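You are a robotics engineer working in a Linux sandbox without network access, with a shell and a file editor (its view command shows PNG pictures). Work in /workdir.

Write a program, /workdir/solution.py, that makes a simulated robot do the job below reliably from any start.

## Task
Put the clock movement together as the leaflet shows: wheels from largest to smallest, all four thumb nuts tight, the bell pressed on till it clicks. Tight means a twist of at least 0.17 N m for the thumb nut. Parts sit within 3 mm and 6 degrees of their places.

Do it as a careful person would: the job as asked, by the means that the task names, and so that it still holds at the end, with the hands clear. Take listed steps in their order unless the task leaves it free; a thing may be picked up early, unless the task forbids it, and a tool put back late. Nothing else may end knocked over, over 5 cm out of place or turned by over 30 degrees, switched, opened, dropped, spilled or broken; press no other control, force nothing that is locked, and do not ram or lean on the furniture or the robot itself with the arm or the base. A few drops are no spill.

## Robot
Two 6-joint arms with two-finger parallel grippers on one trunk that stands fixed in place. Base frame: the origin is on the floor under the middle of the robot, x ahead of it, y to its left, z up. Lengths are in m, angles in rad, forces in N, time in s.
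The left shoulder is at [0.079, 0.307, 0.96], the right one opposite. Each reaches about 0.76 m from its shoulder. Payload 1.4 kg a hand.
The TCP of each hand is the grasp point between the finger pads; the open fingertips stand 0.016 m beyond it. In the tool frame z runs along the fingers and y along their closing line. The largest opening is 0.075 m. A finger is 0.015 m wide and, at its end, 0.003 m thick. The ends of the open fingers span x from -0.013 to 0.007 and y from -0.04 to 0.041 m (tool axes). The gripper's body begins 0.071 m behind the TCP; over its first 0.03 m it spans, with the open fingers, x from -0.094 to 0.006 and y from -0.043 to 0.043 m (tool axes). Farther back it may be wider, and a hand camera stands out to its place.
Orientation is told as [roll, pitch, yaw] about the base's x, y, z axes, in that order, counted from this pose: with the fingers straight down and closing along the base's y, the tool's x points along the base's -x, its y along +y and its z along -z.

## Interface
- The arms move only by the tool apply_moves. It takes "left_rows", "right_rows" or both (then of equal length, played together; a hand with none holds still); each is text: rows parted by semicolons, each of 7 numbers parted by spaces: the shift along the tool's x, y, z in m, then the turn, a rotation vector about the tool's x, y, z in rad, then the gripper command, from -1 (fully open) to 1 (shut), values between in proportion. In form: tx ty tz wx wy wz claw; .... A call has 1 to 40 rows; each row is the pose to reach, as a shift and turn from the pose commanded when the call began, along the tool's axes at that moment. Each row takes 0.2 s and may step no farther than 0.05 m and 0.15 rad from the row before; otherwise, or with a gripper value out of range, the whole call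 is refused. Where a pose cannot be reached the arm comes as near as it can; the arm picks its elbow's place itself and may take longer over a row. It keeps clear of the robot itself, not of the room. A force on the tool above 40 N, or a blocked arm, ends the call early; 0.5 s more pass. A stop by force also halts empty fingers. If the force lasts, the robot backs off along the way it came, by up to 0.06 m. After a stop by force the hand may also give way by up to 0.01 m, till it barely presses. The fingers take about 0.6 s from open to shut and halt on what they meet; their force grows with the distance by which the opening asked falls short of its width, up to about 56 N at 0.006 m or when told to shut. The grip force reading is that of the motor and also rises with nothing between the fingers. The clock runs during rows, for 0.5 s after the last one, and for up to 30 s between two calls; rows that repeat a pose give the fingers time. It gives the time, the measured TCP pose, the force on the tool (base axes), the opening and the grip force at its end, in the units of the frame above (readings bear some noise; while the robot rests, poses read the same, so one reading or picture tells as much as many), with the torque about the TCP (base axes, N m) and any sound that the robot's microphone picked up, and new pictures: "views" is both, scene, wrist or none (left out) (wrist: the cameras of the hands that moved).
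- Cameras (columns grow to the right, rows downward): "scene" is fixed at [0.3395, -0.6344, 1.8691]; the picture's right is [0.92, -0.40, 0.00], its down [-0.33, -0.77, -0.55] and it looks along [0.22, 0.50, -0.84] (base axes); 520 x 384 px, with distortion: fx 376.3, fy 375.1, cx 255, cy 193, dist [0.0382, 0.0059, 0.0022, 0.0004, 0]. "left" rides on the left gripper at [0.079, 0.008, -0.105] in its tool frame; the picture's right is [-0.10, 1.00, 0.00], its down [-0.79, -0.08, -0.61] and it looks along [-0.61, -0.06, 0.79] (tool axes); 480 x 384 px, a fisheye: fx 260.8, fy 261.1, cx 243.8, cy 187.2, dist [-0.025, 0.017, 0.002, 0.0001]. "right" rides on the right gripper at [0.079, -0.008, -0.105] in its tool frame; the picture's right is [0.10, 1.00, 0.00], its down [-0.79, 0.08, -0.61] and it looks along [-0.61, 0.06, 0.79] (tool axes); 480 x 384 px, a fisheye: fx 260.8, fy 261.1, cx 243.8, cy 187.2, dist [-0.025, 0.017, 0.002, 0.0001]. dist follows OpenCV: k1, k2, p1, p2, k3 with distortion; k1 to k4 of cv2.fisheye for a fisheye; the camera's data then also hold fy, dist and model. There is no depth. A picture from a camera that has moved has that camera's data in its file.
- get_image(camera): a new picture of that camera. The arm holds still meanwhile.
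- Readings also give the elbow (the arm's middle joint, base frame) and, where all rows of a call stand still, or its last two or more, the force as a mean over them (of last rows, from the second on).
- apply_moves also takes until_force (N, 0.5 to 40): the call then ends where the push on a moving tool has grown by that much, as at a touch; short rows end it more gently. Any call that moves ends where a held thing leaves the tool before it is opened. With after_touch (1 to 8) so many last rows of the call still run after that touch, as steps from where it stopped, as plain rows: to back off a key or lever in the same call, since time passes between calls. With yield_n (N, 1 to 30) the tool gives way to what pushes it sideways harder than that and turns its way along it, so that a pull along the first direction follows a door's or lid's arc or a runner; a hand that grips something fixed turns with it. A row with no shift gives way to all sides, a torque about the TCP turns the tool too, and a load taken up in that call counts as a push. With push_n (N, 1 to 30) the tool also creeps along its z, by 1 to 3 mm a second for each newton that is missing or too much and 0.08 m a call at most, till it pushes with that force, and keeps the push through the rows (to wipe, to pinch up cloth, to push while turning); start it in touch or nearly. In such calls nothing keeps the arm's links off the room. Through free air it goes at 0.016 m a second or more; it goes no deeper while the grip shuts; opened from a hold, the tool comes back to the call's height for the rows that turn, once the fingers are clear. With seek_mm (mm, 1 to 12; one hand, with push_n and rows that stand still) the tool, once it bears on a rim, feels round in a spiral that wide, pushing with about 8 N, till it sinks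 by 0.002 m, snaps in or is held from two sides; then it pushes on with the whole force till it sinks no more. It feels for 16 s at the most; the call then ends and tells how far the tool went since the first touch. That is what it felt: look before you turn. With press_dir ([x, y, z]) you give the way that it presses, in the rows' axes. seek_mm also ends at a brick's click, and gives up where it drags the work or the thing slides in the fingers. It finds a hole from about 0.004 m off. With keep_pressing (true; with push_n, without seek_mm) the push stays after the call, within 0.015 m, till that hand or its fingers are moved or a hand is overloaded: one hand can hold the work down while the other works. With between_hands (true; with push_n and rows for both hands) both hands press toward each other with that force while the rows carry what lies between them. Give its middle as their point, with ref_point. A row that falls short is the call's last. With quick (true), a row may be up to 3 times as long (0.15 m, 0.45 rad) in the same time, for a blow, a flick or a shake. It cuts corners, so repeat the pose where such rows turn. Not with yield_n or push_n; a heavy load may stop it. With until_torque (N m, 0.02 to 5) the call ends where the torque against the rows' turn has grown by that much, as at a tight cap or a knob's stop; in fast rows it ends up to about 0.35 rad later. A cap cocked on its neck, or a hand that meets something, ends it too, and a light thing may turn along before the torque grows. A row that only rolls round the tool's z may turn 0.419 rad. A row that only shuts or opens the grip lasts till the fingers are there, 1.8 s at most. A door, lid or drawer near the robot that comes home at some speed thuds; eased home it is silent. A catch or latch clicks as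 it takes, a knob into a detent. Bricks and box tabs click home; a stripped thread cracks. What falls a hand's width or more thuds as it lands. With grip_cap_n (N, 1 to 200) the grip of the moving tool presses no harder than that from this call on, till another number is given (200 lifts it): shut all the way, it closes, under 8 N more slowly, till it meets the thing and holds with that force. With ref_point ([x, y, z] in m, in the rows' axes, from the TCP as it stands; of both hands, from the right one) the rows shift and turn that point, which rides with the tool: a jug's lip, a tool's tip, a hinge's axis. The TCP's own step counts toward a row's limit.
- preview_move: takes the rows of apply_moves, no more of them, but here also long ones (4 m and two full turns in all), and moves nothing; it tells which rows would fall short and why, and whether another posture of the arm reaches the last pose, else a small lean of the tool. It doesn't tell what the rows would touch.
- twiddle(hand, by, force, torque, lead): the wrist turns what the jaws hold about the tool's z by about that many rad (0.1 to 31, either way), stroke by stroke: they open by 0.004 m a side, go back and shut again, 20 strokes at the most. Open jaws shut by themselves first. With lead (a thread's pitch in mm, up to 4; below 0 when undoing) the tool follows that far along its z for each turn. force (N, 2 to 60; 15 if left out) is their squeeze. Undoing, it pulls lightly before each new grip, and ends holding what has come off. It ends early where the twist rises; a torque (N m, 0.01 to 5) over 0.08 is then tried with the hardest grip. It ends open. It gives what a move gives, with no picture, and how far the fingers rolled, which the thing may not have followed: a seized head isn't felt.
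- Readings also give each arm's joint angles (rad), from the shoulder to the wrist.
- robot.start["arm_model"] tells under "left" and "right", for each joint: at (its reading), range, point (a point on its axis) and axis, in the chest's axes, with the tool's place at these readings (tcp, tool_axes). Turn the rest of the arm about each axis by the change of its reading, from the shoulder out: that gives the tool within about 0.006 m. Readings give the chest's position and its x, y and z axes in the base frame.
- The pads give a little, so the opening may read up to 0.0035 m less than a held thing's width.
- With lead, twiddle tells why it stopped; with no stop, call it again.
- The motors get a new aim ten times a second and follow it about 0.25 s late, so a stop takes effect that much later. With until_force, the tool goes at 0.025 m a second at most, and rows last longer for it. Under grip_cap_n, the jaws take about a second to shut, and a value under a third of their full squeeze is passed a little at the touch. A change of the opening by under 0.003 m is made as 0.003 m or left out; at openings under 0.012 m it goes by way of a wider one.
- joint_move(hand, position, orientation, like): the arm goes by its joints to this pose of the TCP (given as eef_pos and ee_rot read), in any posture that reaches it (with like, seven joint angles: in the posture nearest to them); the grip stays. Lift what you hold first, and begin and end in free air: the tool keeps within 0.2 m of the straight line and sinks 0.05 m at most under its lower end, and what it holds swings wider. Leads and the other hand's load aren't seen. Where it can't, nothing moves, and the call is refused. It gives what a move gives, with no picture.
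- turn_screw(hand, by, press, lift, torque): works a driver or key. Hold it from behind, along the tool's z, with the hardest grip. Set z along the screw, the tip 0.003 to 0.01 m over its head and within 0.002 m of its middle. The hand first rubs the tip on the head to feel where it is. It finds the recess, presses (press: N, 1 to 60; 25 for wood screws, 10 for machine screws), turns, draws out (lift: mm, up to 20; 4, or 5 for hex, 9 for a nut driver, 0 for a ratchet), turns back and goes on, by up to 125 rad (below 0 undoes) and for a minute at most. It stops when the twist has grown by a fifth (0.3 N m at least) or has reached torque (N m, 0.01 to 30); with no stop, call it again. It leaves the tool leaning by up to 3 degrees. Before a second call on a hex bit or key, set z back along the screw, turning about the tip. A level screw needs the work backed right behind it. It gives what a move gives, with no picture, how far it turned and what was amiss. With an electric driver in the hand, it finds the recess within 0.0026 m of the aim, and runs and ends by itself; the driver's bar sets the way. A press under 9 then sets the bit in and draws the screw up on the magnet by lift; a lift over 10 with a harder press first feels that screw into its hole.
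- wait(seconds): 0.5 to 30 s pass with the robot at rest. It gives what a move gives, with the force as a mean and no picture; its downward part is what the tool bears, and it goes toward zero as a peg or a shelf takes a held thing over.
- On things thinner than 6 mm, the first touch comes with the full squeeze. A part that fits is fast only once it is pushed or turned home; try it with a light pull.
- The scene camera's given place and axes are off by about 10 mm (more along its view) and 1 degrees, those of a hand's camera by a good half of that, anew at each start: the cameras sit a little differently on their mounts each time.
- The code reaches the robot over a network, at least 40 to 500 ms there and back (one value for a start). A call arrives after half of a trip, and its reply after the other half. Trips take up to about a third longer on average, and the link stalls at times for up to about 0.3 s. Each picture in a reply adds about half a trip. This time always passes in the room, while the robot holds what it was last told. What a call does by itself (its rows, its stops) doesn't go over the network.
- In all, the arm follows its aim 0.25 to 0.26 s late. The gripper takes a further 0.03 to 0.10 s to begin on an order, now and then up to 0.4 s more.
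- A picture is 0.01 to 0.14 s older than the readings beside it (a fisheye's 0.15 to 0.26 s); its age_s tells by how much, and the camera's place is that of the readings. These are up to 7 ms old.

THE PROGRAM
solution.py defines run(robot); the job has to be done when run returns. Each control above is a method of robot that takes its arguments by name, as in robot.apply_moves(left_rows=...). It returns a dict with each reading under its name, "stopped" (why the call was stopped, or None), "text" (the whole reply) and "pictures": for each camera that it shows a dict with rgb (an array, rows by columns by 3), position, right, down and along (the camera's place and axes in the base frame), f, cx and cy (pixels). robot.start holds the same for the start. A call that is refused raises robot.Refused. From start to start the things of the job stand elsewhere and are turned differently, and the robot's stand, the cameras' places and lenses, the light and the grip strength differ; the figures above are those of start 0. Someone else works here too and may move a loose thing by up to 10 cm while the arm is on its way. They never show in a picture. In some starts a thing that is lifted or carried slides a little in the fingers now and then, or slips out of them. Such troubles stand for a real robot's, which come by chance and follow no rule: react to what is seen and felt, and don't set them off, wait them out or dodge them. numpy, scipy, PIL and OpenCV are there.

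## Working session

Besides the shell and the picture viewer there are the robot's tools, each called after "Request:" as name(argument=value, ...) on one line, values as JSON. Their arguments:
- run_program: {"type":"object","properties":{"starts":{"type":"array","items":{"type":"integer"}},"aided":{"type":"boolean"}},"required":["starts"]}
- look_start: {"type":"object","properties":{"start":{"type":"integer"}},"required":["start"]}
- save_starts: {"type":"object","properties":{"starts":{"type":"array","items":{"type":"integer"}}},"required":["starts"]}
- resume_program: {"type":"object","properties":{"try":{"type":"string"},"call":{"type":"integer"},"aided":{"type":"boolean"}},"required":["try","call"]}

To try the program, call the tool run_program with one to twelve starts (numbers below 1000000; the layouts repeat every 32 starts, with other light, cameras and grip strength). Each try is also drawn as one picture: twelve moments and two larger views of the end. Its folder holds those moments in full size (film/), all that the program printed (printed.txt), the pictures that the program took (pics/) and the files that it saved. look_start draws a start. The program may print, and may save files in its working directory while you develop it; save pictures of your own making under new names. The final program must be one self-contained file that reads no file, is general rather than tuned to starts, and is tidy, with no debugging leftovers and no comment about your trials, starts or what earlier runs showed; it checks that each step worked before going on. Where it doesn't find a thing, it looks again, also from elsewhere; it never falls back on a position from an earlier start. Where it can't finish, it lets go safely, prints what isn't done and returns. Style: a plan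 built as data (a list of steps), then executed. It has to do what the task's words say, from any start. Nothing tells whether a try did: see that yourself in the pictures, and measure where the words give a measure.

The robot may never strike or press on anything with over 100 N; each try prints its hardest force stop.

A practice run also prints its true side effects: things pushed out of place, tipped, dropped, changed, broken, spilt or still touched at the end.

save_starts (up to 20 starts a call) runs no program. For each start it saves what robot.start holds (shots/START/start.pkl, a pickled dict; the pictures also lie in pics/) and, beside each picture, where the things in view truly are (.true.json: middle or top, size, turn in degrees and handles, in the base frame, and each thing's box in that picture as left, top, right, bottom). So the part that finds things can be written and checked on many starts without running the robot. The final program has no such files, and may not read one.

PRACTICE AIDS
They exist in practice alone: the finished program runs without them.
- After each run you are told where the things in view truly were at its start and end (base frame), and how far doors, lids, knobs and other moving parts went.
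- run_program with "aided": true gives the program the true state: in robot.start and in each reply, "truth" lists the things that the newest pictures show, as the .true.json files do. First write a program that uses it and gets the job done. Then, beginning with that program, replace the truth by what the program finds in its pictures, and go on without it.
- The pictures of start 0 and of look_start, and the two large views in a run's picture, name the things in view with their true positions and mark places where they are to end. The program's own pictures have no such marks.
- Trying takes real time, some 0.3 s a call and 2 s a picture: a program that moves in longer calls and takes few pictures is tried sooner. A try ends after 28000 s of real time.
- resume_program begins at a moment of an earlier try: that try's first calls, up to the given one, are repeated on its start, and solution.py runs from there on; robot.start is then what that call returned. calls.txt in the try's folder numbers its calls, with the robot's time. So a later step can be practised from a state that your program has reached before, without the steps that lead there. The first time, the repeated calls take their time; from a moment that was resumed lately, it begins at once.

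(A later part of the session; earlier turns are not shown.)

```bash
cd /workdir; cat dev/xdev.py; cat dev/rl.py; cat dev/mk.sh dev/build.sh dev/par.sh; ls dev; ls runs/020_start119
```

```text
import pickle,time,traceback
np.set_printoptions(precision=1,suppress=True,linewidth=220)
LOGF=open('log.txt','w');G={}
def say(*a): print(*a,file=LOGF,flush=True)
NM={'back plate':'clock back plate','front plate':'clock front plate','bell':'copper bell','pillar':'blued pillar','board':'green baize board'}
class Log:
    def __init__(s,robot):
        s.r=robot;s.start=robot.start;s.Refused=robot.Refused;s.log=[('start',{},s.slim(robot.start))];s.T=robot.start.get('truth',[]);s.looks=[];s.states=[];s.t=0;s.P=None
    def slim(s,o):
        o=dict(o);o.pop('text',None)
        if o.get('pictures'): o['pictures']={k:{a:b for a,b in v.items() if a!='rgb'} for k,v in o['pictures'].items()}
        return o
    def __getattr__(s,n):
        f=getattr(s.r,n)
        def g(**k):
            out=f(**k);s.log.append((n,k,s.slim(out)));s.t=out.get('time',s.t)
            if out.get('pictures'): s.T=out.get('truth',[])
            for t in s.T:
                if t['name']=='clock back plate': s.P=t
            if out.get('stopped') or out.get('heard'): say('  !!',len(s.log)-1,n,out.get('stopped'),out.get('heard'))
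            return out
        return g
    def save(s): pickle.dump(s.log,open('log.pkl','wb'));pickle.dump((s.looks,s.states),open('looks.pkl','wb'))
def N(): return len(G['r'].log)-1
def true(th):
    L=[t for t in G['r'].T if t['name']==NM.get(th.name,th.name) and 'centre' in t]
    return min(L,key=lambda t:np.linalg.norm(th.place+UP*.01-t['centre'])) if L else None
def tr(th):
    t=true(th);P=G['r'].P
    if not t or not P or 'foot_top_z' not in t: return ''
    rel=spin(-UP*P['yaw']*DEG)@(np.array([*t['centre'][:2],t['foot_top_z'][0]])-[*P['centre'][:2],BENCH])/MM
    return 'true %s tilt %s yaw %s est %s'%(rel.round(),t['tilt'],t['yaw'],carried(inverse(G['job'].plate.pose),th.place)/MM)
def short(t): return (t.name[0]+t.name.split()[-1][0]+t.name[6:7]).strip()
def hook(cls,name,before=None,after=None):
    raw=cls.__dict__[name];f=raw.__func__ if isinstance(raw,staticmethod) else raw
    def g(*a,**k):
        if before: before(*a,**k)
        out=f(*a,**k)
        if after: after(out,*a,**k)
        return out
    setattr(cls,name,staticmethod(g) if isinstance(raw,staticmethod) else g)
def S(s): return '%s t%.0f take%.0f give%.0f c%.1f'%(s.arm.side,s.tilt/DEG,s.take/DEG,s.give/DEG,s.cost)
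def looked(lk,job,arm,*a,**k):
    say('    look',N(),arm.side[0],' '.join('%s:%.0f%s'%(short(t),f.score*100,'' if f.good else '-') for t,f in lk.fits.items()),'play',step_between(np.eye(4),arm.play.value)[:3]/MM,tr(arm.held) if arm.held else '')
    G['r'].looks.append(dict(n=N(),side=arm.side,mount=arm.mount.value,opening=arm.opening,camera=arm.camera,tool=arm.pose,held=job.things.index(arm.held) if arm.held else None,offsets=arm.offsets.value,closed=job.plate.shape is MOVEMENT,
        things=[(t.name,t.pose,t.known,(lk.fits[t].score,lk.fits[t].pose) if t in lk.fits else None) for t in job.things]))
hook(Handler,'look',after=looked)
hook(Handler,'pick',lambda j,th,s:say('  PICK',N(),th.name,S(s),th.place/MM),lambda o,j,th,s:say('  picked',N(),'open %.1f'%(s.arm.opening/MM),'pinch',carried(th.local.value,UP*th.pinch)/MM,tr(th)))
hook(Handler,'centre',after=lambda o,j,arm,th,spot,*a:say('   centre',N(),(arm.pinch-carried(th.pose,spot))/MM))
hook(Handler,'take_aim',after=lambda o,j,arm,goal,h:say('   aim',N(),j.miss(arm,arm.joints,goal())/MM))
hook(Handler,'sink',after=lambda o,j,arm,level,depth:say('   SINK',N(),'%.1f'%((arm.held.place[2]-level)/MM),'F',arm.force))
hook(Handler,'put_over',after=lambda o,j,arm,f,h:say('  over',N(),j.off_seat(f)/MM,'seat',f.seat[:3,3]/MM,tr(f.thing)))
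hook(Handler,'lower',after=lambda o,j,arm,f,h:say('  lowered',N(),j.off_seat(f)/MM,'F',arm.force,'open %.1f'%(arm.opening/MM),tr(f.thing)))
hook(Handler,'set_down',lambda j,arm,g,h:say('  SETDOWN',N(),g[:3,3]/MM))
hook(Assembler,'mount',after=lambda o,j,f:say('  MOUNTED',N(),j.off_seat(f)/MM,tr(f.thing)))
hook(Assembler,'run_down',lambda j,s,*a:say('  RUN',N(),S(s)),lambda o,j,s,nut,most,idle:say('  ran',N(),'%.2f turns'%(o/6.283),'idle',(np.array(idle)*100).round(),tr(nut)))
hook(Assembler,'follow_nut',lambda j,nut,a:say('   stroke',N(),'%.0f'%(a/DEG),'twists',(np.array(G.pop('tw',[]))*100).round(),'open',[round(x.opening/MM,1) for x in j.arms if not x.parked],tr(nut)))
hook(Assembler,'tighten',after=lambda o,j,s,nut,idle:say('  TIGHT' if o else '  loose',N(),'idle %.2f'%idle,tr(nut),G['r'].P and (G['r'].P['centre'],G['r'].P['yaw'])))
hook(Slider,'plan_slide',after=lambda o,j,f,p:say('  slideplan',N(),np.array(p),'%.0f'%j.debug[0],''.join(str(x[0]) for x in j.debug[1]),j.plate_state()[0]/[MM,MM,DEG],G['r'].P and (G['r'].P['centre'],G['r'].P['yaw'])))
hook(Slider,'pull',after=lambda o,j,s,stud,spots:say('  pulled',N(),o,S(s),(s.arm.pinch-spots[-1])/MM,'F',s.arm.force,G['r'].P and G['r'].P['tilt']))
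hook(Bench,'look_for',lambda j,th:say('  LOOKFOR',N(),th.name))
hook(Finder,'take_stock',after=lambda o,j,looks:say('  stock',N(),' '.join('%s%s'%(short(t),(t.place[:2]/MM).round().astype(int) if t.known else '?') for t in j.things if t.bearer is None)))
_tw=Arm.twist.fget
def _twist(a): v=_tw(a);G.setdefault('tw',[]).append(v);return v
Arm.twist=property(_twist)
_bias=Arm.bias
def _b(a,f): say('   press',N(),'%.0f'%-f[2],a.force,a.pinch/MM);return _bias(a,f)
Arm.bias=_b
def print(*a,**k):
    if k: return __import__('builtins').print(*a,**k)
    say('PRINT',N(),*a);__import__('builtins').print(*a)
ARM=('claw','parked','synced','aim','sag','sag_gain','studied','joints','opening')
def snapshot(job,plan):
    allt=G['all'];ix=lambda b:None if b is None else b.side if isinstance(b,Arm) else allt.index(b)
    return dict(n=N(),belief=job.belief.state(),things=[(ix(t.bearer),t.found) for t in allt],closed=job.plate.shape is MOVEMENT,arms=[{k:getattr(a,k) for k in ARM} for a in job.arms],fit=[(allt.index(f.thing),f.seat) for f in plan[1].details[0]])
def restore(job,plan,st):
    allt=G['all'];job.belief.restore(st['belief'])
    for t,(b,f) in zip(allt,st['things']): t.bearer=None if b is None else getattr(job,b) if isinstance(b,str) else allt[b];t.found=f
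    for a,d in zip(job.arms,st['arms']): a.__dict__.update(d)
    for f,(k,seat) in zip(plan[1].details[0],st['fit']): f.thing=allt[k];f.seat=seat
    if st['closed']: job.plate.shape=MOVEMENT;job.things[:]=[t for t in job.things if t not in (job.front,*job.wheels,*job.pillars)]
RESUME=None;SKIP=lambda step:False
_mp,_att,_run=make_plan,attempt,run
def make_plan(job):
    G['job']=job;G['all']=list(job.things);G['plan']=plan=_mp(job)
    if RESUME: restore(job,plan,RESUME[1]);return [s for s in plan[RESUME[0]:] if not SKIP(s)]
    return [s for s in plan if not SKIP(s)]
def attempt(job,step,*a):
    k=[id(s) for s in G['plan']].index(id(step));say('STEP',k,N(),'t%.0f'%G['r'].t,'real%.0f'%(time.time()-G['t0']),step.words);G['r'].states.append((k,snapshot(job,G['plan'])));out=_att(job,step,*a);G['r'].save();return out
def run(robot):
    G['r']=r=Log(robot);G['t0']=time.time()
    if RESUME:
        for h in SHOULDER:
            if h not in r.start.get('pictures',{}): r.start.setdefault('pictures',{})[h]=r.get_image(camera=h)['pictures'][h]
    try: _run(r)
    except Exception: say('CRASH',traceback.format_exc());raise
    finally: r.save();say('END',N(),'t%.0f'%r.t,'real%.0f'%(time.time()-G['t0']))
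"""helpers to replay looks of a full run"""
import pickle,json,cv2,numpy as np
from core import *
from viz import draw
from mont import mont
np.set_printoptions(precision=1,suppress=True,linewidth=200)
NM={'back plate':'clock back plate','front plate':'clock front plate','bell':'copper bell','pillar':'blued pillar','board':'green baize board'}
SH={'chest':CHEST,'board':TRAY,'plate rest':REST,'back plate':BACK_PLATE,'front plate':FRONT_PLATE,'spring barrel':WHEELS[0],'large wheel':WHEELS[1],'middle wheel':WHEELS[2],'small wheel':WHEELS[3],'pillar':PILLAR,'thumb nut':NUT,'bell':BELL}
class R:
    def __init__(s,name):
        s.d='/workdir/runs/'+name;s.log=pickle.load(open(s.d+'/log.pkl','rb'));L,s.states=pickle.load(open(s.d+'/looks.pkl','rb'));s.looks={l['n']:l for l in L}
        import os;fs=sorted((f for f in os.listdir(s.d+'/pics') if f.endswith('.png') and 'scene' not in f and not f.startswith('000')),key=lambda f:(int(f.split('_')[0]),f))
        want=[(i,side) for i,c in enumerate(s.log) if i for side in sorted(c[2].get('pictures') or []) if side!='scene'];s.files=dict(zip(want,fs));assert all(k[1] in v for k,v in s.files.items()),'order'
    def truth(s,n): return s.log[n][2].get('truth',[])
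    def data(s,n,side):
        d=dict(s.log[n][2]['pictures'][side]);d['rgb']=cv2.imread(f'{s.d}/pics/{s.files[n,side]}')[...,::-1];return d
    def pic(s,n):
        l=s.looks[n];P=Picture(s.data(n,l['side']));tc=inverse(l['mount'])
        for side in (1,-1):
            for part in FINGER_PARTS: P.cover(carried(tc,(part*MM+[0,l['opening']/2,0])*[1,side,1]))
        P.blind[295:]=1;return P
    def shape(s,n,k):
        l=s.looks[n];nm=l['things'][k][0];return MOVEMENT if nm=='back plate' and l['closed'] else SH[nm]
    def screens(s,n,k):
        l=s.looks[n];C=l['camera'];p=l['things'][k][1][:3,3];far=np.linalg.norm(p-C[:3,3])
        return [(s.shape(n,j),inverse(C)@t[1]) for j,t in enumerate(l['things']) if j!=k and t[2] and np.linalg.norm(t[1][:3,3]-C[:3,3])<far+.1 and np.linalg.norm(t[1][:3,3]-p)<.25]
    def fit(s,n,k,sig=(1,1,1,1),P=None,shape=None):
        l=s.looks[n];P=P or s.pic(n);sh=shape or s.shape(n,k);sg=spread(*sig[:3],.01 if sh.round else sig[3])
        return P.fit(sh,inverse(l['camera'])@l['things'][k][1],np.diag(sg**2),s.screens(n,k))
#!/bin/bash
cd /workdir/dev; ./build.sh; cat core.py xdev.py "$@" > ../solution.py; cd ../tmp; python -m py_compile ../solution.py
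#!/bin/bash
cd /workdir/src; cat [0-9]*.py > ../dev/core.py
#!/bin/bash
# par.sh script args... : splits args over two processes
export OMP_NUM_THREADS=1 OPENBLAS_NUM_THREADS=1; s=$1; shift; a=();b=();i=0
for x in "$@"; do if ((i++%2)); then b+=($x); else a+=($x); fi; done
python $s "${a[@]}" > ../tmp/a.txt 2>&1 & python $s "${b[@]}" > ../tmp/b.txt 2>&1; wait; cat ../tmp/a.txt ../tmp/b.txt
arm0.py
ba0.py
ba1.py
ba2.py
ba3.py
build.sh
cam.py
core.py
crop.py
data.py
e1.py
e2.py
e3.py
e4.py
e5.py
explib.py
f1.py
fit0.py
kin.py
kin0.py
lay.py
mk.sh
mock.py
mock2.py
mont.py
par.sh
plot.py
rl.py
rp.py
s1.py
s10.py
s11.py
s12.py
s13.py
s14.py
s15.py
s16.py
s17.py
s18.py
s19.py
s2.py
s20.py
s21.py
s3.py
s30.py
s31.py
s32.py
s33.py
s4.py
s5.py
s6.py
s7.py
s8.py
s9.py
t1.py
t2.py
t3.py
t4.py
t5.py
t6.py
t7.py
t8.py
t9.py
u1.py
u2.py
u3.py
u4.py
u5.py
v1.py
viz.py
w1.py
w10.py
w11.py
w12.py
w13.py
w14.py
w2.py
w3.py
w4.py
w5.py
w6.py
w7.py
w8.py
w9.py
x1.py
x2.py
x3.py
x4.py
x5.py
x6.py
x7.py
x8.py
x9.py
xdev.py
xlib.py
xlog.py
calls.txt
film
film.png
log.pkl
log.txt
looks.pkl
pics
printed.txt
solution.py
```

View /workdir/start0/pics/000_scene.png

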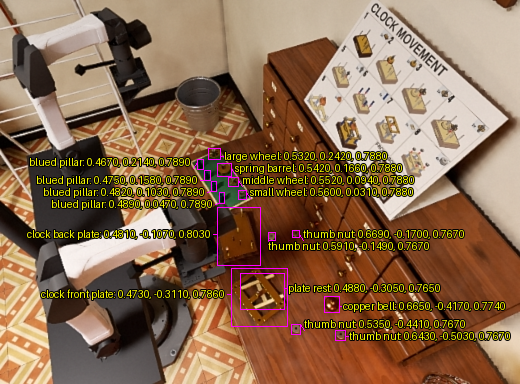

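```bash
cd /workdir/runs; for d in 020*; do echo "== $d: $(tail -1 $d/log.txt)"; grep PRINT $d/log.txt | cut -c1-150; done
```

```text
== 020_start101: END 763 t1803 real2898
PRINT 368 Trouble with "put pillar 2 on its stud": the fingers did not get round the pillar
PRINT 454 Trouble with "put pillar 4 on its stud": the pillar does not sit on its seat
PRINT 462 Trouble with "put pillar 4 on its stud": the pillar is not where it was
PRINT 530 Trouble with "put pillar 4 on its stud": the pillar does not sit on its seat
PRINT 679 Trouble with "screw thumb nut 1 tight": the right arm was stopped (stopped in row 11 (right hand): the arm was blocked (forearm on something
PRINT 685 Trouble with "screw thumb nut 1 tight": the right arm was stopped (stopped in row 3 (right hand): the arm was blocked; the commanded pose is
PRINT 737 Trouble with "screw thumb nut 1 tight": the right arm was stopped (stopped in row 11 (right hand): the arm was blocked (forearm on something
PRINT 745 Trouble with "screw thumb nut 1 tight": the right arm was stopped (stopped in row 5 (right hand): the arm was blocked (forearm on something 
PRINT 751 Trouble with "screw thumb nut 1 tight": the right arm was stopped (stopped in row 3 (right hand): the arm was blocked; the commanded pose is
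PRINT 758 Trouble with "screw thumb nut 1 tight": the right arm was stopped (stopped in row 3 (right hand): the arm was blocked; the commanded pose is
PRINT 763 Not done: screw thumb nut 1 tight; screw thumb nut 2 tight; screw thumb nut 3 tight; screw thumb nut 4 tight; press the bell on
== 020_start104: END 1037 t2872 real5578
PRINT 1037 The clock movement is put together.
== 020_start105: END 934 t2685 real4737
PRINT 497 Trouble with "screw thumb nut 1 tight": the fingers did not get round the thumb nut
PRINT 723 Trouble with "screw thumb nut 3 tight": the thumb nut is not where it was
PRINT 909 Trouble with "screw thumb nut 4 tight": no hand can take the thumb nut to its place
PRINT 913 Trouble with "screw thumb nut 4 tight": no hand can take the thumb nut to its place
PRINT 917 Trouble with "screw thumb nut 4 tight": no hand can take the thumb nut to its place
PRINT 921 Trouble with "screw thumb nut 4 tight": no hand can take the thumb nut to its place
PRINT 925 Trouble with "screw thumb nut 4 tight": no hand can take the thumb nut to its place
PRINT 929 Trouble with "screw thumb nut 4 tight": no hand can take the thumb nut to its place
PRINT 934 Not done: screw thumb nut 4 tight; press the bell on
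== 020_start106: END 511 t1327 real2158
PRINT 486 Trouble with "screw thumb nut 1 tight": no hand can take the thumb nut to its place
PRINT 490 Trouble with "screw thumb nut 1 tight": no hand can take the thumb nut to its place
PRINT 494 Trouble with "screw thumb nut 1 tight": no hand can take the thumb nut to its place
PRINT 498 Trouble with "screw thumb nut 1 tight": no hand can take the thumb nut to its place
PRINT 502 Trouble with "screw thumb nut 1 tight": no hand can take the thumb nut to its place
PRINT 506 Trouble with "screw thumb nut 1 tight": no hand can take the thumb nut to its place
PRINT 511 Not done: screw thumb nut 1 tight; screw thumb nut 2 tight; screw thumb nut 3 tight; screw thumb nut 4 tight; press the bell on
== 020_start114: END 1317 t3852 real6541
PRINT 98 Trouble with "put the spring barrel on its pin": the spring barrel is stuck on its pin
PRINT 1067 Trouble with "press the bell on": the right arm was stopped (stopped in row 4 (right hand): the held thing left the tool; the commanded pos
PRINT 1116 Trouble with "press the bell on": not found: bell
PRINT 1165 Trouble with "press the bell on": not found: bell
PRINT 1214 Trouble with "press the bell on": not found: bell
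PRINT 1263 Trouble with "press the bell on": not found: bell
PRINT 1312 Trouble with "press the bell on": not found: bell
PRINT 1317 Not done: press the bell on
== 020_start116: END 508 t1354 real1964
PRINT 259 Trouble with "put pillar 3 on its stud": the left arm was stopped (stopped in row 5 (left hand): the held thing left the tool; the commanded
PRINT 307 Trouble with "put pillar 3 on its stud": not found: pillar
PRINT 356 Trouble with "put pillar 3 on its stud": not found: pillar
PRINT 405 Trouble with "put pillar 3 on its stud": not found: pillar
PRINT 454 Trouble with "put pillar 3 on its stud": not found: pillar
PRINT 503 Trouble with "put pillar 3 on its stud": not found: pillar
PRINT 508 Not done: put pillar 3 on its stud; put pillar 4 on its stud; put the front plate on; screw thumb nut 1 tight; screw thumb nut 2 tight; scre
== 020_start119: END 1624 t4073 real7651
PRINT 496 Trouble with "put the front plate on": the front plate did not go over its pin
PRINT 601 Trouble with "put the front plate on": the front plate did not go over its pin
PRINT 729 Trouble with "put the front plate on": the front plate did not go over its pin
PRINT 870 Trouble with "put the front plate on": the front plate did not go over its pin
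PRINT 926 Trouble with "screw thumb nut 1 tight": the thumb nut is not where it was
PRINT 1624 The clock movement is put together.
== 020_start123: END 251 t629 real1183
PRINT 63 Trouble with "put the spring barrel on its pin": the spring barrel is stuck on its pin
PRINT 226 Trouble with "put pillar 1 on its stud": no hand can take the pillar to its place
PRINT 230 Trouble with "put pillar 1 on its stud": no hand can take the pillar to its place
PRINT 234 Trouble with "put pillar 1 on its stud": no hand can take the pillar to its place
PRINT 238 Trouble with "put pillar 1 on its stud": no hand can take the pillar to its place
PRINT 242 Trouble with "put pillar 1 on its stud": no hand can take the pillar to its place
PRINT 246 Trouble with "put pillar 1 on its stud": no hand can take the pillar to its place
PRINT 251 Not done: put pillar 1 on its stud; put pillar 2 on its stud; put pillar 3 on its stud; put pillar 4 on its stud; put the front plate on; sc
== 020_start124: END 439 t926 real1610
PRINT 414 Trouble with "screw thumb nut 1 tight": no hand can take the thumb nut to its place
PRINT 418 Trouble with "screw thumb nut 1 tight": no hand can take the thumb nut to its place
PRINT 422 Trouble with "screw thumb nut 1 tight": no hand can take the thumb nut to its place
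PRINT 426 Trouble with "screw thumb nut 1 tight": no hand can take the thumb nut to its place
PRINT 430 Trouble with "screw thumb nut 1 tight": no hand can take the thumb nut to its place
PRINT 434 Trouble with "screw thumb nut 1 tight": no hand can take the thumb nut to its place
PRINT 439 Not done: screw thumb nut 1 tight; screw thumb nut 2 tight; screw thumb nut 3 tight; screw thumb nut 4 tight; press the bell on
== 020_start125: END 744 t1697 real2630
PRINT 483 Trouble with "screw thumb nut 1 tight": the right arm was stopped (stopped in row 8 (right hand): the held thing left the tool; the commande
PRINT 506 Trouble with "screw thumb nut 1 tight": the fingers did not close on the thumb nut as they should
PRINT 530 Trouble with "screw thumb nut 1 tight": the left arm was stopped (stopped in row 7 (left hand): the held thing left the tool; the commanded 
PRINT 556 Trouble with "screw thumb nut 1 tight": the fingers did not get round the thumb nut
PRINT 611 Trouble with "screw thumb nut 1 tight": the left arm was stopped (stopped in row 7 (left hand): the arm was blocked; the commanded pose is n
PRINT 730 Trouble with "screw thumb nut 1 tight": the left arm was stopped (stopped in row 7 (left hand): the arm was blocked; the commanded pose is n
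PRINT 744 Not done: screw thumb nut 1 tight; screw thumb nut 2 tight; screw thumb nut 3 tight; screw thumb nut 4 tight; press the bell on
== 020_start96: END 977 t2778 real5203
PRINT 30 Trouble with "put the spring barrel on its pin": the left arm was stopped (stopped in row 5 (left hand): the held thing left the tool; the co
PRINT 43 Trouble with "put the spring barrel on its pin": the spring barrel is not where it was
PRINT 149 Trouble with "put the middle wheel on its pin": the middle wheel is not where it was
PRINT 194 Trouble with "put the small wheel on its pin": the fingers did not get round the small wheel
PRINT 378 Trouble with "screw thumb nut 1 tight": the right arm was stopped (stopped in row 10 (right hand): the arm was blocked (hand on something ou
PRINT 485 Trouble with "screw thumb nut 1 tight": the fingers did not get round the thumb nut
PRINT 977 The clock movement is put together.
== 020_start99: END 1115 t3052 real5429
PRINT 336 Trouble with "put pillar 4 on its stud": the pillar does not sit on its seat
PRINT 520 Trouble with "screw thumb nut 1 tight": the fingers did not get round the thumb nut
PRINT 536 Trouble with "screw thumb nut 1 tight": the fingers did not get round the thumb nut
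PRINT 1115 The clock movement is put together.
```

```bash
cd /workdir/runs; awk '/STEP 11/,/STEP 12/' 020_start119/log.txt | cut -c1-200 | head -120
```

```text
STEP 11 358 t832 real1527 put the front plate on
  PICK 358 front plate right t14 take7 give-11 c3.5 [ 512.3 -247.8  759. ]
    look 360 r bpl:44- sww:65 lww:64 mw:57 bb:63 sb:54 pp:56 pp:50 pp:61 pp:59 play [ 0.1 -1.1 -0.7] 
    look 361 r bpl:48 prr:84 fpp:72 bb:95 sww:24- lww:53 mw:66 sb:50 tnn:64 pp:57 pp:42- pp:63 pp:23- play [-2.  -0.3  0.4] 
    look 362 r bpl:45- fpp:80 prr:77 sww:66 lww:68 mw:70 sb:60 bb:51 pp:35- pp:53 pp:52 pp:51 play [-0.3  0.2 -0.5] 
    look 363 r fpp:64 bb:73 tnn:85 pp:46- play [ 0.6 -1.1 -0.7] 
    look 364 r fpp:60 prr:52 tnn:84 bb:78 play [ 2.  -0.7 -0.9] 
    look 365 r fpp:57 prr:39- bb:78 tnn:84 play [ 1.7 -0.6 -0.9] 
    look 366 r fpp:56 bb:80 tnn:87 play [ 1.2 -0.6 -0.4] 
   centre 366 [ 0.5  0.1 -1. ]
    look 367 r fpp:61 bb:77 tnn:88 play [ 0.8 -0.2 -0.6] true [227. 163.   0.] tilt 0 yaw 99.0 est [226.  161.9   2.2]
    look 369 r fpp:61 prr:85 bb:75 tnn:87 tnn:25- play [ 0.4 -2.1  0.1] true [230. 146.  17.] tilt 4 yaw 100.0 est [231.7 144.5  22.3]
  picked 369 open 14.1 pinch [-1.7  0.1 11.3] true [230. 146.  17.] tilt 4 yaw 100.0 est [231.7 144.5  22.3]
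    look 370 r bpl:50 prr:24- fpp:46- bb:74 pp:53 pp:55 bb:50 pp:44- pp:8- sb:30- mw:47- play [-0.3  1.3  1.1] true [ -5.   1. 131.] tilt 1 yaw 82.0 est [ -6.5   2.  133.4]
    look 371 r bpl:52 prr:13- fpp:53 bb:71 sww:66 pp:42- pp:64 sb:58 pp:63 pp:8- lww:25- play [-0.   1.5 -0.1] true [-1. -0. 96.] tilt 1 yaw 83.0 est [ -1.6  -0.3 100.4]
    look 372 r bpl:47- prr:32- fpp:54 bb:82 sww:73 pp:34- sb:63 pp:62 pp:64 pp:10- lww:24- play [-0.5  0.5  0.2] true [ 1.  2. 90.] tilt 3 yaw 83.0 est [ 0.5  2.4 95.1]
    look 373 r bpl:50 prr:45- fpp:52 bb:79 sww:63 pp:47 sb:59 pp:65 pp:64 pp:4- lww:21- play [-0.4  0.5  0.2] true [ 1.  2. 90.] tilt 3 yaw 83.0 est [ 0.4  2.3 95.2]
    look 378 r bpl:54 prr:28- fpp:53 bb:78 sww:65 pp:46- sb:61 pp:63 pp:67 pp:4- lww:34- play [-0.2  0.5  0.2] true [-0.  1. 90.] tilt 2 yaw 82.0 est [-1.1  0.9 95.6]
    look 380 r bpl:51 prr:27- fpp:53 bb:73 sww:66 pp:44- sb:63 pp:63 pp:64 pp:8- lww:17- play [-0.1  0.6  0.1] true [-1.  2. 90.] tilt 3 yaw 83.0 est [-2.   1.4 96. ]
   aim 380 [-0.2  0.  -0.1]
   SINK 387 1.0 F [-1.4 -2.1  3.6]
    look 388 r bpl:58 prr:15- fpp:53 bb:83 sww:68 pp:41- sb:65 mw:70 pp:61 lww:15- pp:15- pp:72 play [-0.5  0.3 -0.5] true [-1.  1. 87.] tilt 0 yaw 84.0 est [-1.2  0.4 89.4]
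    look 390 r bpl:54 prr:44- fpp:55 bb:79 sww:60 pp:45- sb:60 pp:67 pp:65 pp:7- lww:24- play [0.1 0.2 0.2] true [ 0.  0. 89.] tilt 2 yaw 83.0 est [-0.5 -0.1 94.1]
    look 395 r bpl:50 prr:29- fpp:50 bb:75 sww:70 pp:49 pp:68 pp:54 sb:58 pp:5- play [ 0.2  0.2 -0.1] true [-0.  1. 92.] tilt 2 yaw 83.0 est [-1.1  1.  97. ]
    look 400 r bpl:49 prr:45- fpp:50 bb:74 sww:70 pp:61 pp:44- sb:59 pp:62 pp:6- bb:62 play [ 0.3  0.5 -0.1] true [-1.  3. 91.] tilt 3 yaw 83.0 est [-1.9  2.4 97.1]
    look 405 r bpl:49 prr:27- fpp:48 bb:78 sww:68 pp:61 pp:47- sb:58 pp:67 pp:8- play [-0.  -0.1  0.1] true [-0.  2. 91.] tilt 3 yaw 83.0 est [-0.5  1.5 96.4]
   aim 405 [-0.4 -1.6 -0.4]
   SINK 409 2.5 F [-1.1 -0.3  0.7]
    look 410 r bpl:51 prr:45- fpp:54 bb:86 sww:64 pp:44- sb:65 pp:6- pp:69 pp:69 mw:76 lww:30- play [-0.5  0.4 -0.3] true [ 1.  1. 87.] tilt 2 yaw 83.0 est [ 0.7  0.7 90.6]
    look 412 r bpl:50 prr:46- fpp:53 bb:74 sww:65 pp:41- sb:65 pp:67 pp:15- pp:69 mw:78 lww:27- play [-0.1  0.1  0.4] true [-2. -1. 90.] tilt 2 yaw 84.0 est [-2.  -1.5 94.9]
    look 417 r bpl:52 prr:24- fpp:51 bb:77 sww:66 pp:47 sb:62 pp:71 pp:1- pp:68 lww:24- play [-0.   0.1  0.1] true [-1. -2. 92.] tilt 2 yaw 83.0 est [-0.8 -2.1 96.5]
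    look 422 r bpl:57 prr:38- fpp:50 bb:74 sww:67 pp:48 sb:64 pp:67 pp:66 pp:2- lww:32- play [0.1 0.1 0.3] true [-1. -2. 92.] tilt 2 yaw 84.0 est [-1.1 -1.8 96.5]
    look 427 r bpl:52 prr:46- fpp:50 bb:74 sww:67 pp:40- sb:66 pp:67 pp:63 pp:14- lww:15- play [0.3 0.2 0.1] true [-2. -0. 90.] tilt 2 yaw 84.0 est [-2.4 -0.6 95.9]
   aim 427 [-0.3  0.4  0.2]
   SINK 434 1.0 F [-0.5 -0.1  3.2]
    look 435 r bpl:56 prr:46- fpp:46- bb:83 sww:67 pp:49 sb:68 mw:71 pp:10- lww:26- pp:75 pp:75 play [ 0.1  0.3 -0.7] true [-1. -1. 85.] tilt 1 yaw 84.0 est [-1.1 -1.8 89.6]
    look 437 r bpl:46- prr:26- fpp:59 bb:74 pp:67 pp:63 pp:50 sww:70 pp:14- bb:65 sb:26- play [ 0.7  0.6 -0.1] true [-4.  5. 95.] tilt 2 yaw 84.0 est [ -3.2   4.8 100.1]
    look 438 r bpl:48 prr:33- fpp:57 bb:73 pp:58 pp:58 pp:53 sww:65 pp:13- sb:24- bb:64 play [0.6 0.4 0.1] true [-3.  5. 95.] tilt 2 yaw 84.0 est [-3.1  4.6 99.8]
    look 440 r bpl:48 prr:45- fpp:57 bb:73 pp:62 pp:51 pp:57 sww:65 pp:7- sb:37- bb:61 play [0.5 0.3 0.2] true [-3.  4. 95.] tilt 2 yaw 83.0 est [-3.   4.1 99.4]
   aim 440 [ 0.1  0.3 -0.1]
   SINK 447 0.1 F [-2.3 -1.   4.2]
    look 448 r bpl:53 prr:47- fpp:48 bb:85 sww:65 pp:46- sb:64 pp:64 pp:16- pp:68 mw:69 lww:14- play [-0.2  0.2 -0.4] true [-1.  3. 87.] tilt 0 yaw 83.0 est [-0.9  2.4 88.4]
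    look 450 r bpl:53 prr:36- fpp:50 bb:74 sww:66 pp:47- pp:59 pp:57 sb:56 pp:7- play [-0.5 -0.4  0.3] true [-2.  2. 95.] tilt 1 yaw 83.0 est [-1.9  1.9 98.8]
    look 454 r bpl:46- prr:46- fpp:49 bb:74 sww:64 pp:39- pp:60 pp:66 sb:56 pp:12- bb:55 play [-0.2 -0.4  0.1] true [-4.  1. 95.] tilt 2 yaw 84.0 est [-4.   1.7 98.9]
    look 455 r bpl:49 prr:32- fpp:46- bb:72 sww:65 pp:48 pp:59 pp:59 sb:57 pp:13- bb:53 play [ 0.1 -0.2 -0. ] true [-4.  1. 95.] tilt 2 yaw 84.0 est [-4.2  1.5 99.1]
    look 460 r bpl:54 prr:26- fpp:51 bb:73 sww:71 pp:38- pp:59 pp:58 sb:55 pp:18- bb:54 play [ 0.  -0.2 -0. ] true [-4.  1. 95.] tilt 2 yaw 84.0 est [-4.   1.9 99.4]
   aim 460 [-0.5 -0.1  0.2]
   SINK 464 1.0 F [-2.4 -2.5  1. ]
    look 465 r bpl:56 prr:45- fpp:47 bb:84 sww:67 pp:46- sb:70 pp:69 mw:70 lww:17- pp:13- pp:71 play [-0.4  0.  -0. ] true [-2. -0. 87.] tilt 0 yaw 84.0 est [-1.6  0.1 88.6]
    look 467 r bpl:53 prr:45- fpp:47- bb:73 sww:68 pp:45- pp:61 pp:60 sb:58 pp:4- bb:50 play [0.3 0.3 0.1] true [-2.  2. 94.] tilt 1 yaw 84.0 est [-2.2  1.7 98. ]
    look 472 r bpl:50 prr:44- fpp:48 bb:75 sww:67 pp:49 pp:57 pp:60 sb:54 pp:12- bb:45- play [-0.1 -0.1  0. ] true [-1.  2. 94.] tilt 1 yaw 84.0 est [-0.6  2.1 97.8]
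   aim 472 [ 0.1 -0.3  0.1]
   SINK 476 0.8 F [-0.8 -1.1  1.4]
    look 477 r bpl:54 prr:45- fpp:45- bb:89 sww:67 sb:67 pp:41- pp:23- pp:71 mw:75 lww:27- pp:70 play [-0.4  0.2  0. ] true [ 1.  1. 87.] tilt 0 yaw 84.0 est [ 1.1  0.6 88.5]
    look 479 r bpl:54 prr:45- fpp:48 bb:75 sww:66 pp:42- sb:69 pp:13- pp:69 pp:59 mw:74 lww:28- play [-0.3 -0.4  0.5] true [-2. -2. 91.] tilt 1 yaw 84.0 est [-1.3 -2.3 94.4]
   aim 479 [-0.3 -0.6 -0.1]
   SINK 485 0.2 F [-1.2 -1.7  2. ]
    look 486 r bpl:54 prr:45- fpp:46- bb:85 sww:63 sb:69 mw:75 pp:37- lww:23- pp:1- pp:83 pp:75 play [-0.   0.2 -0.4] true [-2. -3. 87.] tilt 0 yaw 84.0 est [-0.5 -3.1 88.6]
    look 488 r bpl:47 prr:45- fpp:55 bb:73 pp:61 pp:62 pp:49 sww:67 pp:16- sb:45- bb:55 play [0.7 0.3 0. ] true [-4.  5. 95.] tilt 2 yaw 84.0 est [-3.6  5.3 98.8]
    look 490 r bpl:49 prr:19- fpp:56 bb:75 pp:60 pp:59 pp:57 sww:71 pp:3- sb:29- bb:60 play [ 0.5  0.5 -0.2] true [-3.  5. 95.] tilt 2 yaw 83.0 est [-2.2  5.5 99. ]
   aim 490 [-0.3 -0.2 -0.1]
   SINK 494 0.5 F [-3.  -2.4  1. ]
    look 495 r bpl:53 prr:25- fpp:54 bb:88 sww:69 pp:34- sb:66 pp:67 pp:68 pp:14- lww:10- play [-0.   0.1 -0.3] true [-2.  4. 87.] tilt 0 yaw 83.0 est [-0.7  4.1 88.4]
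PRINT 496 Trouble with "put the front plate on": the front plate did not go over its pin
    look 500 r bpl:50 fpp:56 prr:32- bb:76 pp:54 pp:58 bb:51 pp:47- sb:23- pp:15- mw:51 play [-0.3 -1.1  1.2] true [  2.   1. 132.] tilt 0 yaw 83.0 est [  2.2   1.8 133.2]
    look 501 r bpl:50 prr:44- fpp:51 bb:76 sww:67 pp:45- sb:62 pp:68 pp:66 pp:4- lww:22- play [-0.1 -0.2  0.1] true [ 0. -2. 96.] tilt 1 yaw 83.0 est [ 0.5 -1.5 98.9]
    look 502 r bpl:47 prr:46- fpp:50 bb:73 sww:66 pp:43- pp:59 pp:64 sb:62 pp:8- play [0.5 0.3 0. ] true [-3.  1. 94.] tilt 2 yaw 83.0 est [-3.3  1.3 97.8]
    look 505 r bpl:48 prr:45- fpp:52 bb:75 sww:69 pp:43- pp:57 pp:53 sb:55 pp:7- bb:61 play [ 0.1 -0.1 -0.1] true [-2.  3. 95.] tilt 2 yaw 83.0 est [-2.1  2.8 98.6]
    look 508 r bpl:51 prr:44- fpp:51 bb:74 sww:69 pp:37- pp:59 sb:52 pp:63 pp:3- bb:67 play [-0.2 -0.2  0.1] true [-3.  3. 94.] tilt 2 yaw 83.0 est [-2.7  2.7 98.4]
   aim 508 [0.6 0.1 0.1]
   SINK 513 0.6 F [-1.7 -1.5  3.5]
    look 514 r bpl:56 prr:45- fpp:46- bb:87 sww:63 pp:47- sb:69 pp:70 pp:13- mw:76 lww:18- pp:65 play [-0.7 -0.1 -0. ] true [-1.  1. 87.] tilt 0 yaw 83.0 est [-0.8  1.2 88.5]
    look 516 r bpl:51 prr:45- fpp:50 bb:76 sww:69 pp:48 sb:62 pp:65 pp:66 pp:15- play [ 0.1 -0.2  0.4] true [-3.  2. 91.] tilt 1 yaw 84.0 est [-2.5  1.5 94.5]
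    look 519 r bpl:50 prr:44- fpp:49 bb:78 sww:71 pp:51 sb:64 pp:64 pp:64 pp:12- lww:16- play [-0.1 -0.2  0.3] true [-2.  2. 91.] tilt 1 yaw 84.0 est [-1.9  1.5 94.4]
   aim 519 [0.  0.2 0. ]
   SINK 524 0.6 F [-2.4 -1.3  0.4]
    look 525 r bpl:50 prr:45- fpp:48 bb:85 sww:63 pp:48 sb:69 pp:69 pp:17- pp:60 mw:73 lww:16- play [ 0.   0.3 -0.3] true [-2.  1. 87.] tilt 0 yaw 84.0 est [-1.5  1.1 88.7]
    look 527 r bpl:46- prr:35- fpp:49 bb:80 sww:67 pp:48 sb:70 pp:66 pp:62 pp:16- lww:19- play [-0.3 -0.4  0.4] true [-2. -0. 91.] tilt 1 yaw 84.0 est [-1.2  0.1 93.9]
    look 528 r bpl:45- prr:40- fpp:48 bb:80 sww:69 pp:49 sb:70 pp:66 pp:61 pp:4- lww:21- play [-0.3 -0.2  0.4] true [-2. -0. 91.] tilt 1 yaw 84.0 est [-1.2  0.1 93.9]
    look 531 r bpl:48 prr:28- fpp:48 bb:77 sww:64 pp:47 sb:65 pp:65 pp:67 pp:13- lww:26- play [-0.1 -0.1  0.2] true [-2. -0. 91.] tilt 1 yaw 84.0 est [-2.1 -0.6 94.4]
   aim 531 [-0.3  0.2  0. ]
   SINK 537 0.5 F [-0.6  0.5  1.7]
    look 538 r bpl:55 prr:46- fpp:46- bb:85 sww:65 pp:36- sb:71 mw:76 lww:16- pp:1- pp:76 pp:72 play [-0.1  0.2 -0.5] true [-2. -1. 87.] tilt 0 yaw 84.0 est [-1.5 -1.2 88.8]
    look 540 r bpl:50 prr:45- fpp:43- bb:80 sww:68 pp:45- sb:64 pp:65 pp:65 pp:10- lww:25- play [0.3 0.  0.2] true [-2.  2. 90.] tilt 1 yaw 84.0 est [-2.3  1.9 93.1]
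    look 542 r bpl:47- prr:46- fpp:43- bb:82 sww:71 pp:44- sb:62 pp:61 pp:67 pp:5- lww:15- play [0.2 0.1 0.1] true [-1.  3. 91.] tilt 1 yaw 84.0 est [-1.3  3.  94.1]
    look 543 r bpl:53 prr:45- fpp:46- bb:82 sww:68 pp:48 sb:61 pp:58 pp:66 pp:3- lww:22- play [0.2 0.1 0. ] true [-2.  3. 91.] tilt 1 yaw 84.0 est [-1.4  3.  94.3]
   aim 543 [-0.2 -0.1  0. ]
   SINK 548 0.5 F [-2.1 -0.9 -0.4]
    look 549 r bpl:52 prr:45- fpp:55 bb:90 sww:72 sb:64 pp:43- pp:68 pp:58 pp:10- mw:78 lww:17- play [ 0.   0.4 -0.4] true [-1.  3. 87.] tilt 1 yaw 84.0 est [-1.7  1.7 89.7]
    look 551 r bpl:54 prr:45- fpp:54 bb:78 pp:35- sww:75 pp:57 pp:52 sb:48 pp:6- bb:60 play [ 0.  -0.1  0.2] true [-3.  4. 92.] tilt 2 yaw 83.0 est [-2.8  3.2 97.6]
    look 555 r bpl:48 prr:44- fpp:51 bb:78 sww:73 pp:46- sb:59 pp:63 pp:61 pp:3- bb:58 play [-0.4 -0.3  0.1] true [-2.  3. 91.] tilt 2 yaw 83.0 est [-3.2  2.2 97.2]
   aim 555 [ 0.1 -0.6 -0.1]
   SINK 563 1.3 F [-3.  -2.1  3.8]
    look 564 r bpl:50 prr:46- fpp:48 bb:88 sww:66 pp:40- sb:69 pp:65 pp:61 pp:9- mw:83 lww:10- play [-0.2  0.1 -0.6] true [-1.  2. 87.] tilt 0 yaw 84.0 est [-2.1  1.2 89.6]
    look 566 r bpl:46- prr:45- fpp:44- bb:82 sww:75 pp:48 sb:65 pp:62 pp:63 pp:3- lww:20- play [0.5 0.4 0.1] true [-0.  2. 90.] tilt 1 yaw 84.0 est [-1.3  2.1 95. ]
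    look 567 r bpl:48 prr:45- fpp:42- bb:81 sww:71 pp:50 sb:58 pp:63 pp:65 pp:6- lww:21- play [0.2 0.2 0.1] true [-0.  2. 91.] tilt 2 yaw 84.0 est [-1.4  2.  95.2]
    look 569 r bpl:45- prr:36- fpp:47- bb:84 sww:70 pp:42- pp:62 sb:64 pp:64 pp:8- play [0.  0.1 0.3] true [-0.  1. 91.] tilt 1 yaw 84.0 est [-0.3  1.4 95.3]
    look 570 r bpl:45- prr:36- fpp:46- bb:84 sww:71 pp:51 pp:61 sb:61 pp:65 pp:5- play [0.1 0.1 0.2] true [-0.  2. 91.] tilt 1 yaw 84.0 est [-0.4  1.4 95.5]
   aim 571 [-0.1 -0.1  0.2]
   SINK 576 1.2 F [-1.4 -1.   0.4]
    look 577 r bpl:49 prr:45- fpp:55 bb:93 sww:69 sb:67 pp:65 pp:54 pp:12- pp:57 mw:82 lww:29- play [ 0.2  0.  -0.6] true [ 1.  1. 87.] tilt 0 yaw 85.0 est [ 0.1  0.5 89.4]
    look 579 r bpl:45- prr:46- fpp:50 bb:80 sww:71 sb:59 pp:53 pp:68 pp:64 pp:2- play [-0.6 -0.5  0.3] true [-2.  1. 90.] tilt 2 yaw 83.0 est [-3.1  0.8 95. ]
    look 580 r bpl:49 prr:45- fpp:49 bb:80 sww:69 sb:58 pp:64 pp:61 pp:49 pp:3- play [ 0.2  0.1 -0.1] true [-2.  1. 90.] tilt 2 yaw 83.0 est [-3.2  0.6 95.2]
    look 582 r bpl:50 prr:45- fpp:50 bb:81 sww:68 pp:46- sb:59 pp:62 pp:63 pp:2- lww:22- play [0.1 0.2 0.2] true [-2. -1. 90.] tilt 2 yaw 83.0 est [-2.2 -1.4 95. ]
   aim 582 [ 0.6 -0.1 -0.1]
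   SINK 588 1.0 F [-3.2 -2.8  0.5]
    look 589 r bpl:53 prr:44- fpp:47- bb:92 sww:70 sb:64 pp:38- mw:79 lww:17- pp:65 pp:7- pp:77 play [-0.7 -0.1 -0.3] true [ 0. -2. 86.] tilt 0 yaw 84.0 est [-0.3 -2.6 89.4]
    look 591 r bpl:47 prr:16- fpp:45- bb:74 pp:61 pp:54 sww:73 pp:42- pp:4- sb:32- bb:63 play [ 1.   0.4 -0.3] true [-3.  4. 95.] tilt 2 yaw 84.0 est [ -3.6   3.2 100.5]
    look 593 r bpl:50 prr:46- fpp:43- bb:76 pp:58 pp:58 pp:35- sww:82 pp:5- sb:31- bb:65 play [ 0.7  0.3 -0.1] true [-2.  6. 95.] tilt 3 yaw 84.0 est [ -2.9   5.9 100.7]
   aim 593 [-0.   0.2 -0.1]
   SINK 599 1.0 F [-3.3 -2.2  3.5]
    look 600 r bpl:48 prr:44- fpp:50 bb:92 sww:70 sb:63 pp:65 pp:48 pp:62 pp:14- play [-0.4  0.2 -0.4] true [-1.  5. 87.] tilt 0 yaw 85.0 est [-1.   3.8 89.2]
PRINT 601 Trouble with "put the front plate on": the front plate did not go over its pin
    look 605 r bpl:44- fpp:49 prr:44- bb:79 mw:71 pp:62 pp:61 sb:32- bb:59 pp:44- tnn:78 play [-0.7 -0.2 -0.1] true [  3.   2. 130.] tilt 1 yaw 83.0 est [  1.4   2.  133.9]
    look 606 r bpl:44- fpp:50 prr:44- bb:79 mw:69 pp:63 pp:61 sb:35- bb:61 pp:45- tnn:81 play [-0.4 -0.1 -0.1] true [  3.   2. 130.] tilt 1 yaw 84.0 est [  1.4   1.7 133.9]
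    look 608 r bpl:55 prr:44- fpp:46- bb:82 sww:67 sb:56 pp:66 pp:62 pp:43- pp:7- play [0.4 0.3 0.1] true [ 1. -2. 92.] tilt 2 yaw 84.0 est [ 0.3 -2.  97.4]
    look 609 r bpl:47- prr:45- fpp:44- bb:85 sww:73 sb:56 pp:61 pp:66 pp:48 pp:18- play [-0.2 -0.1  0.3] true [-0.  1. 90.] tilt 2 yaw 84.0 est [-1.5  0.9 95.4]
    look 610 r bpl:48 prr:44- fpp:44- bb:84 sww:72 sb:55 pp:60 pp:64 pp:51 pp:12- play [ 0.   0.  -0.1] true [-0.  1. 90.] tilt 2 yaw 84.0 est [-1.7  0.5 95.7]
    look 613 r bpl:46- prr:45- fpp:46- bb:82 pp:60 pp:57 sww:70 pp:39- sb:45- pp:9- play [ 0.1 -0.2  0.2] true [-1.  2. 92.] tilt 2 yaw 84.0 est [-2.2  1.7 97.7]
    look 614 r bpl:50 prr:45- fpp:46- bb:82 pp:60 pp:59 sww:70 pp:39- sb:42- pp:11- play [ 0.2 -0.1  0.1] true [-1.  2. 92.] tilt 2 yaw 84.0 est [-2.3  1.5 97.8]
```

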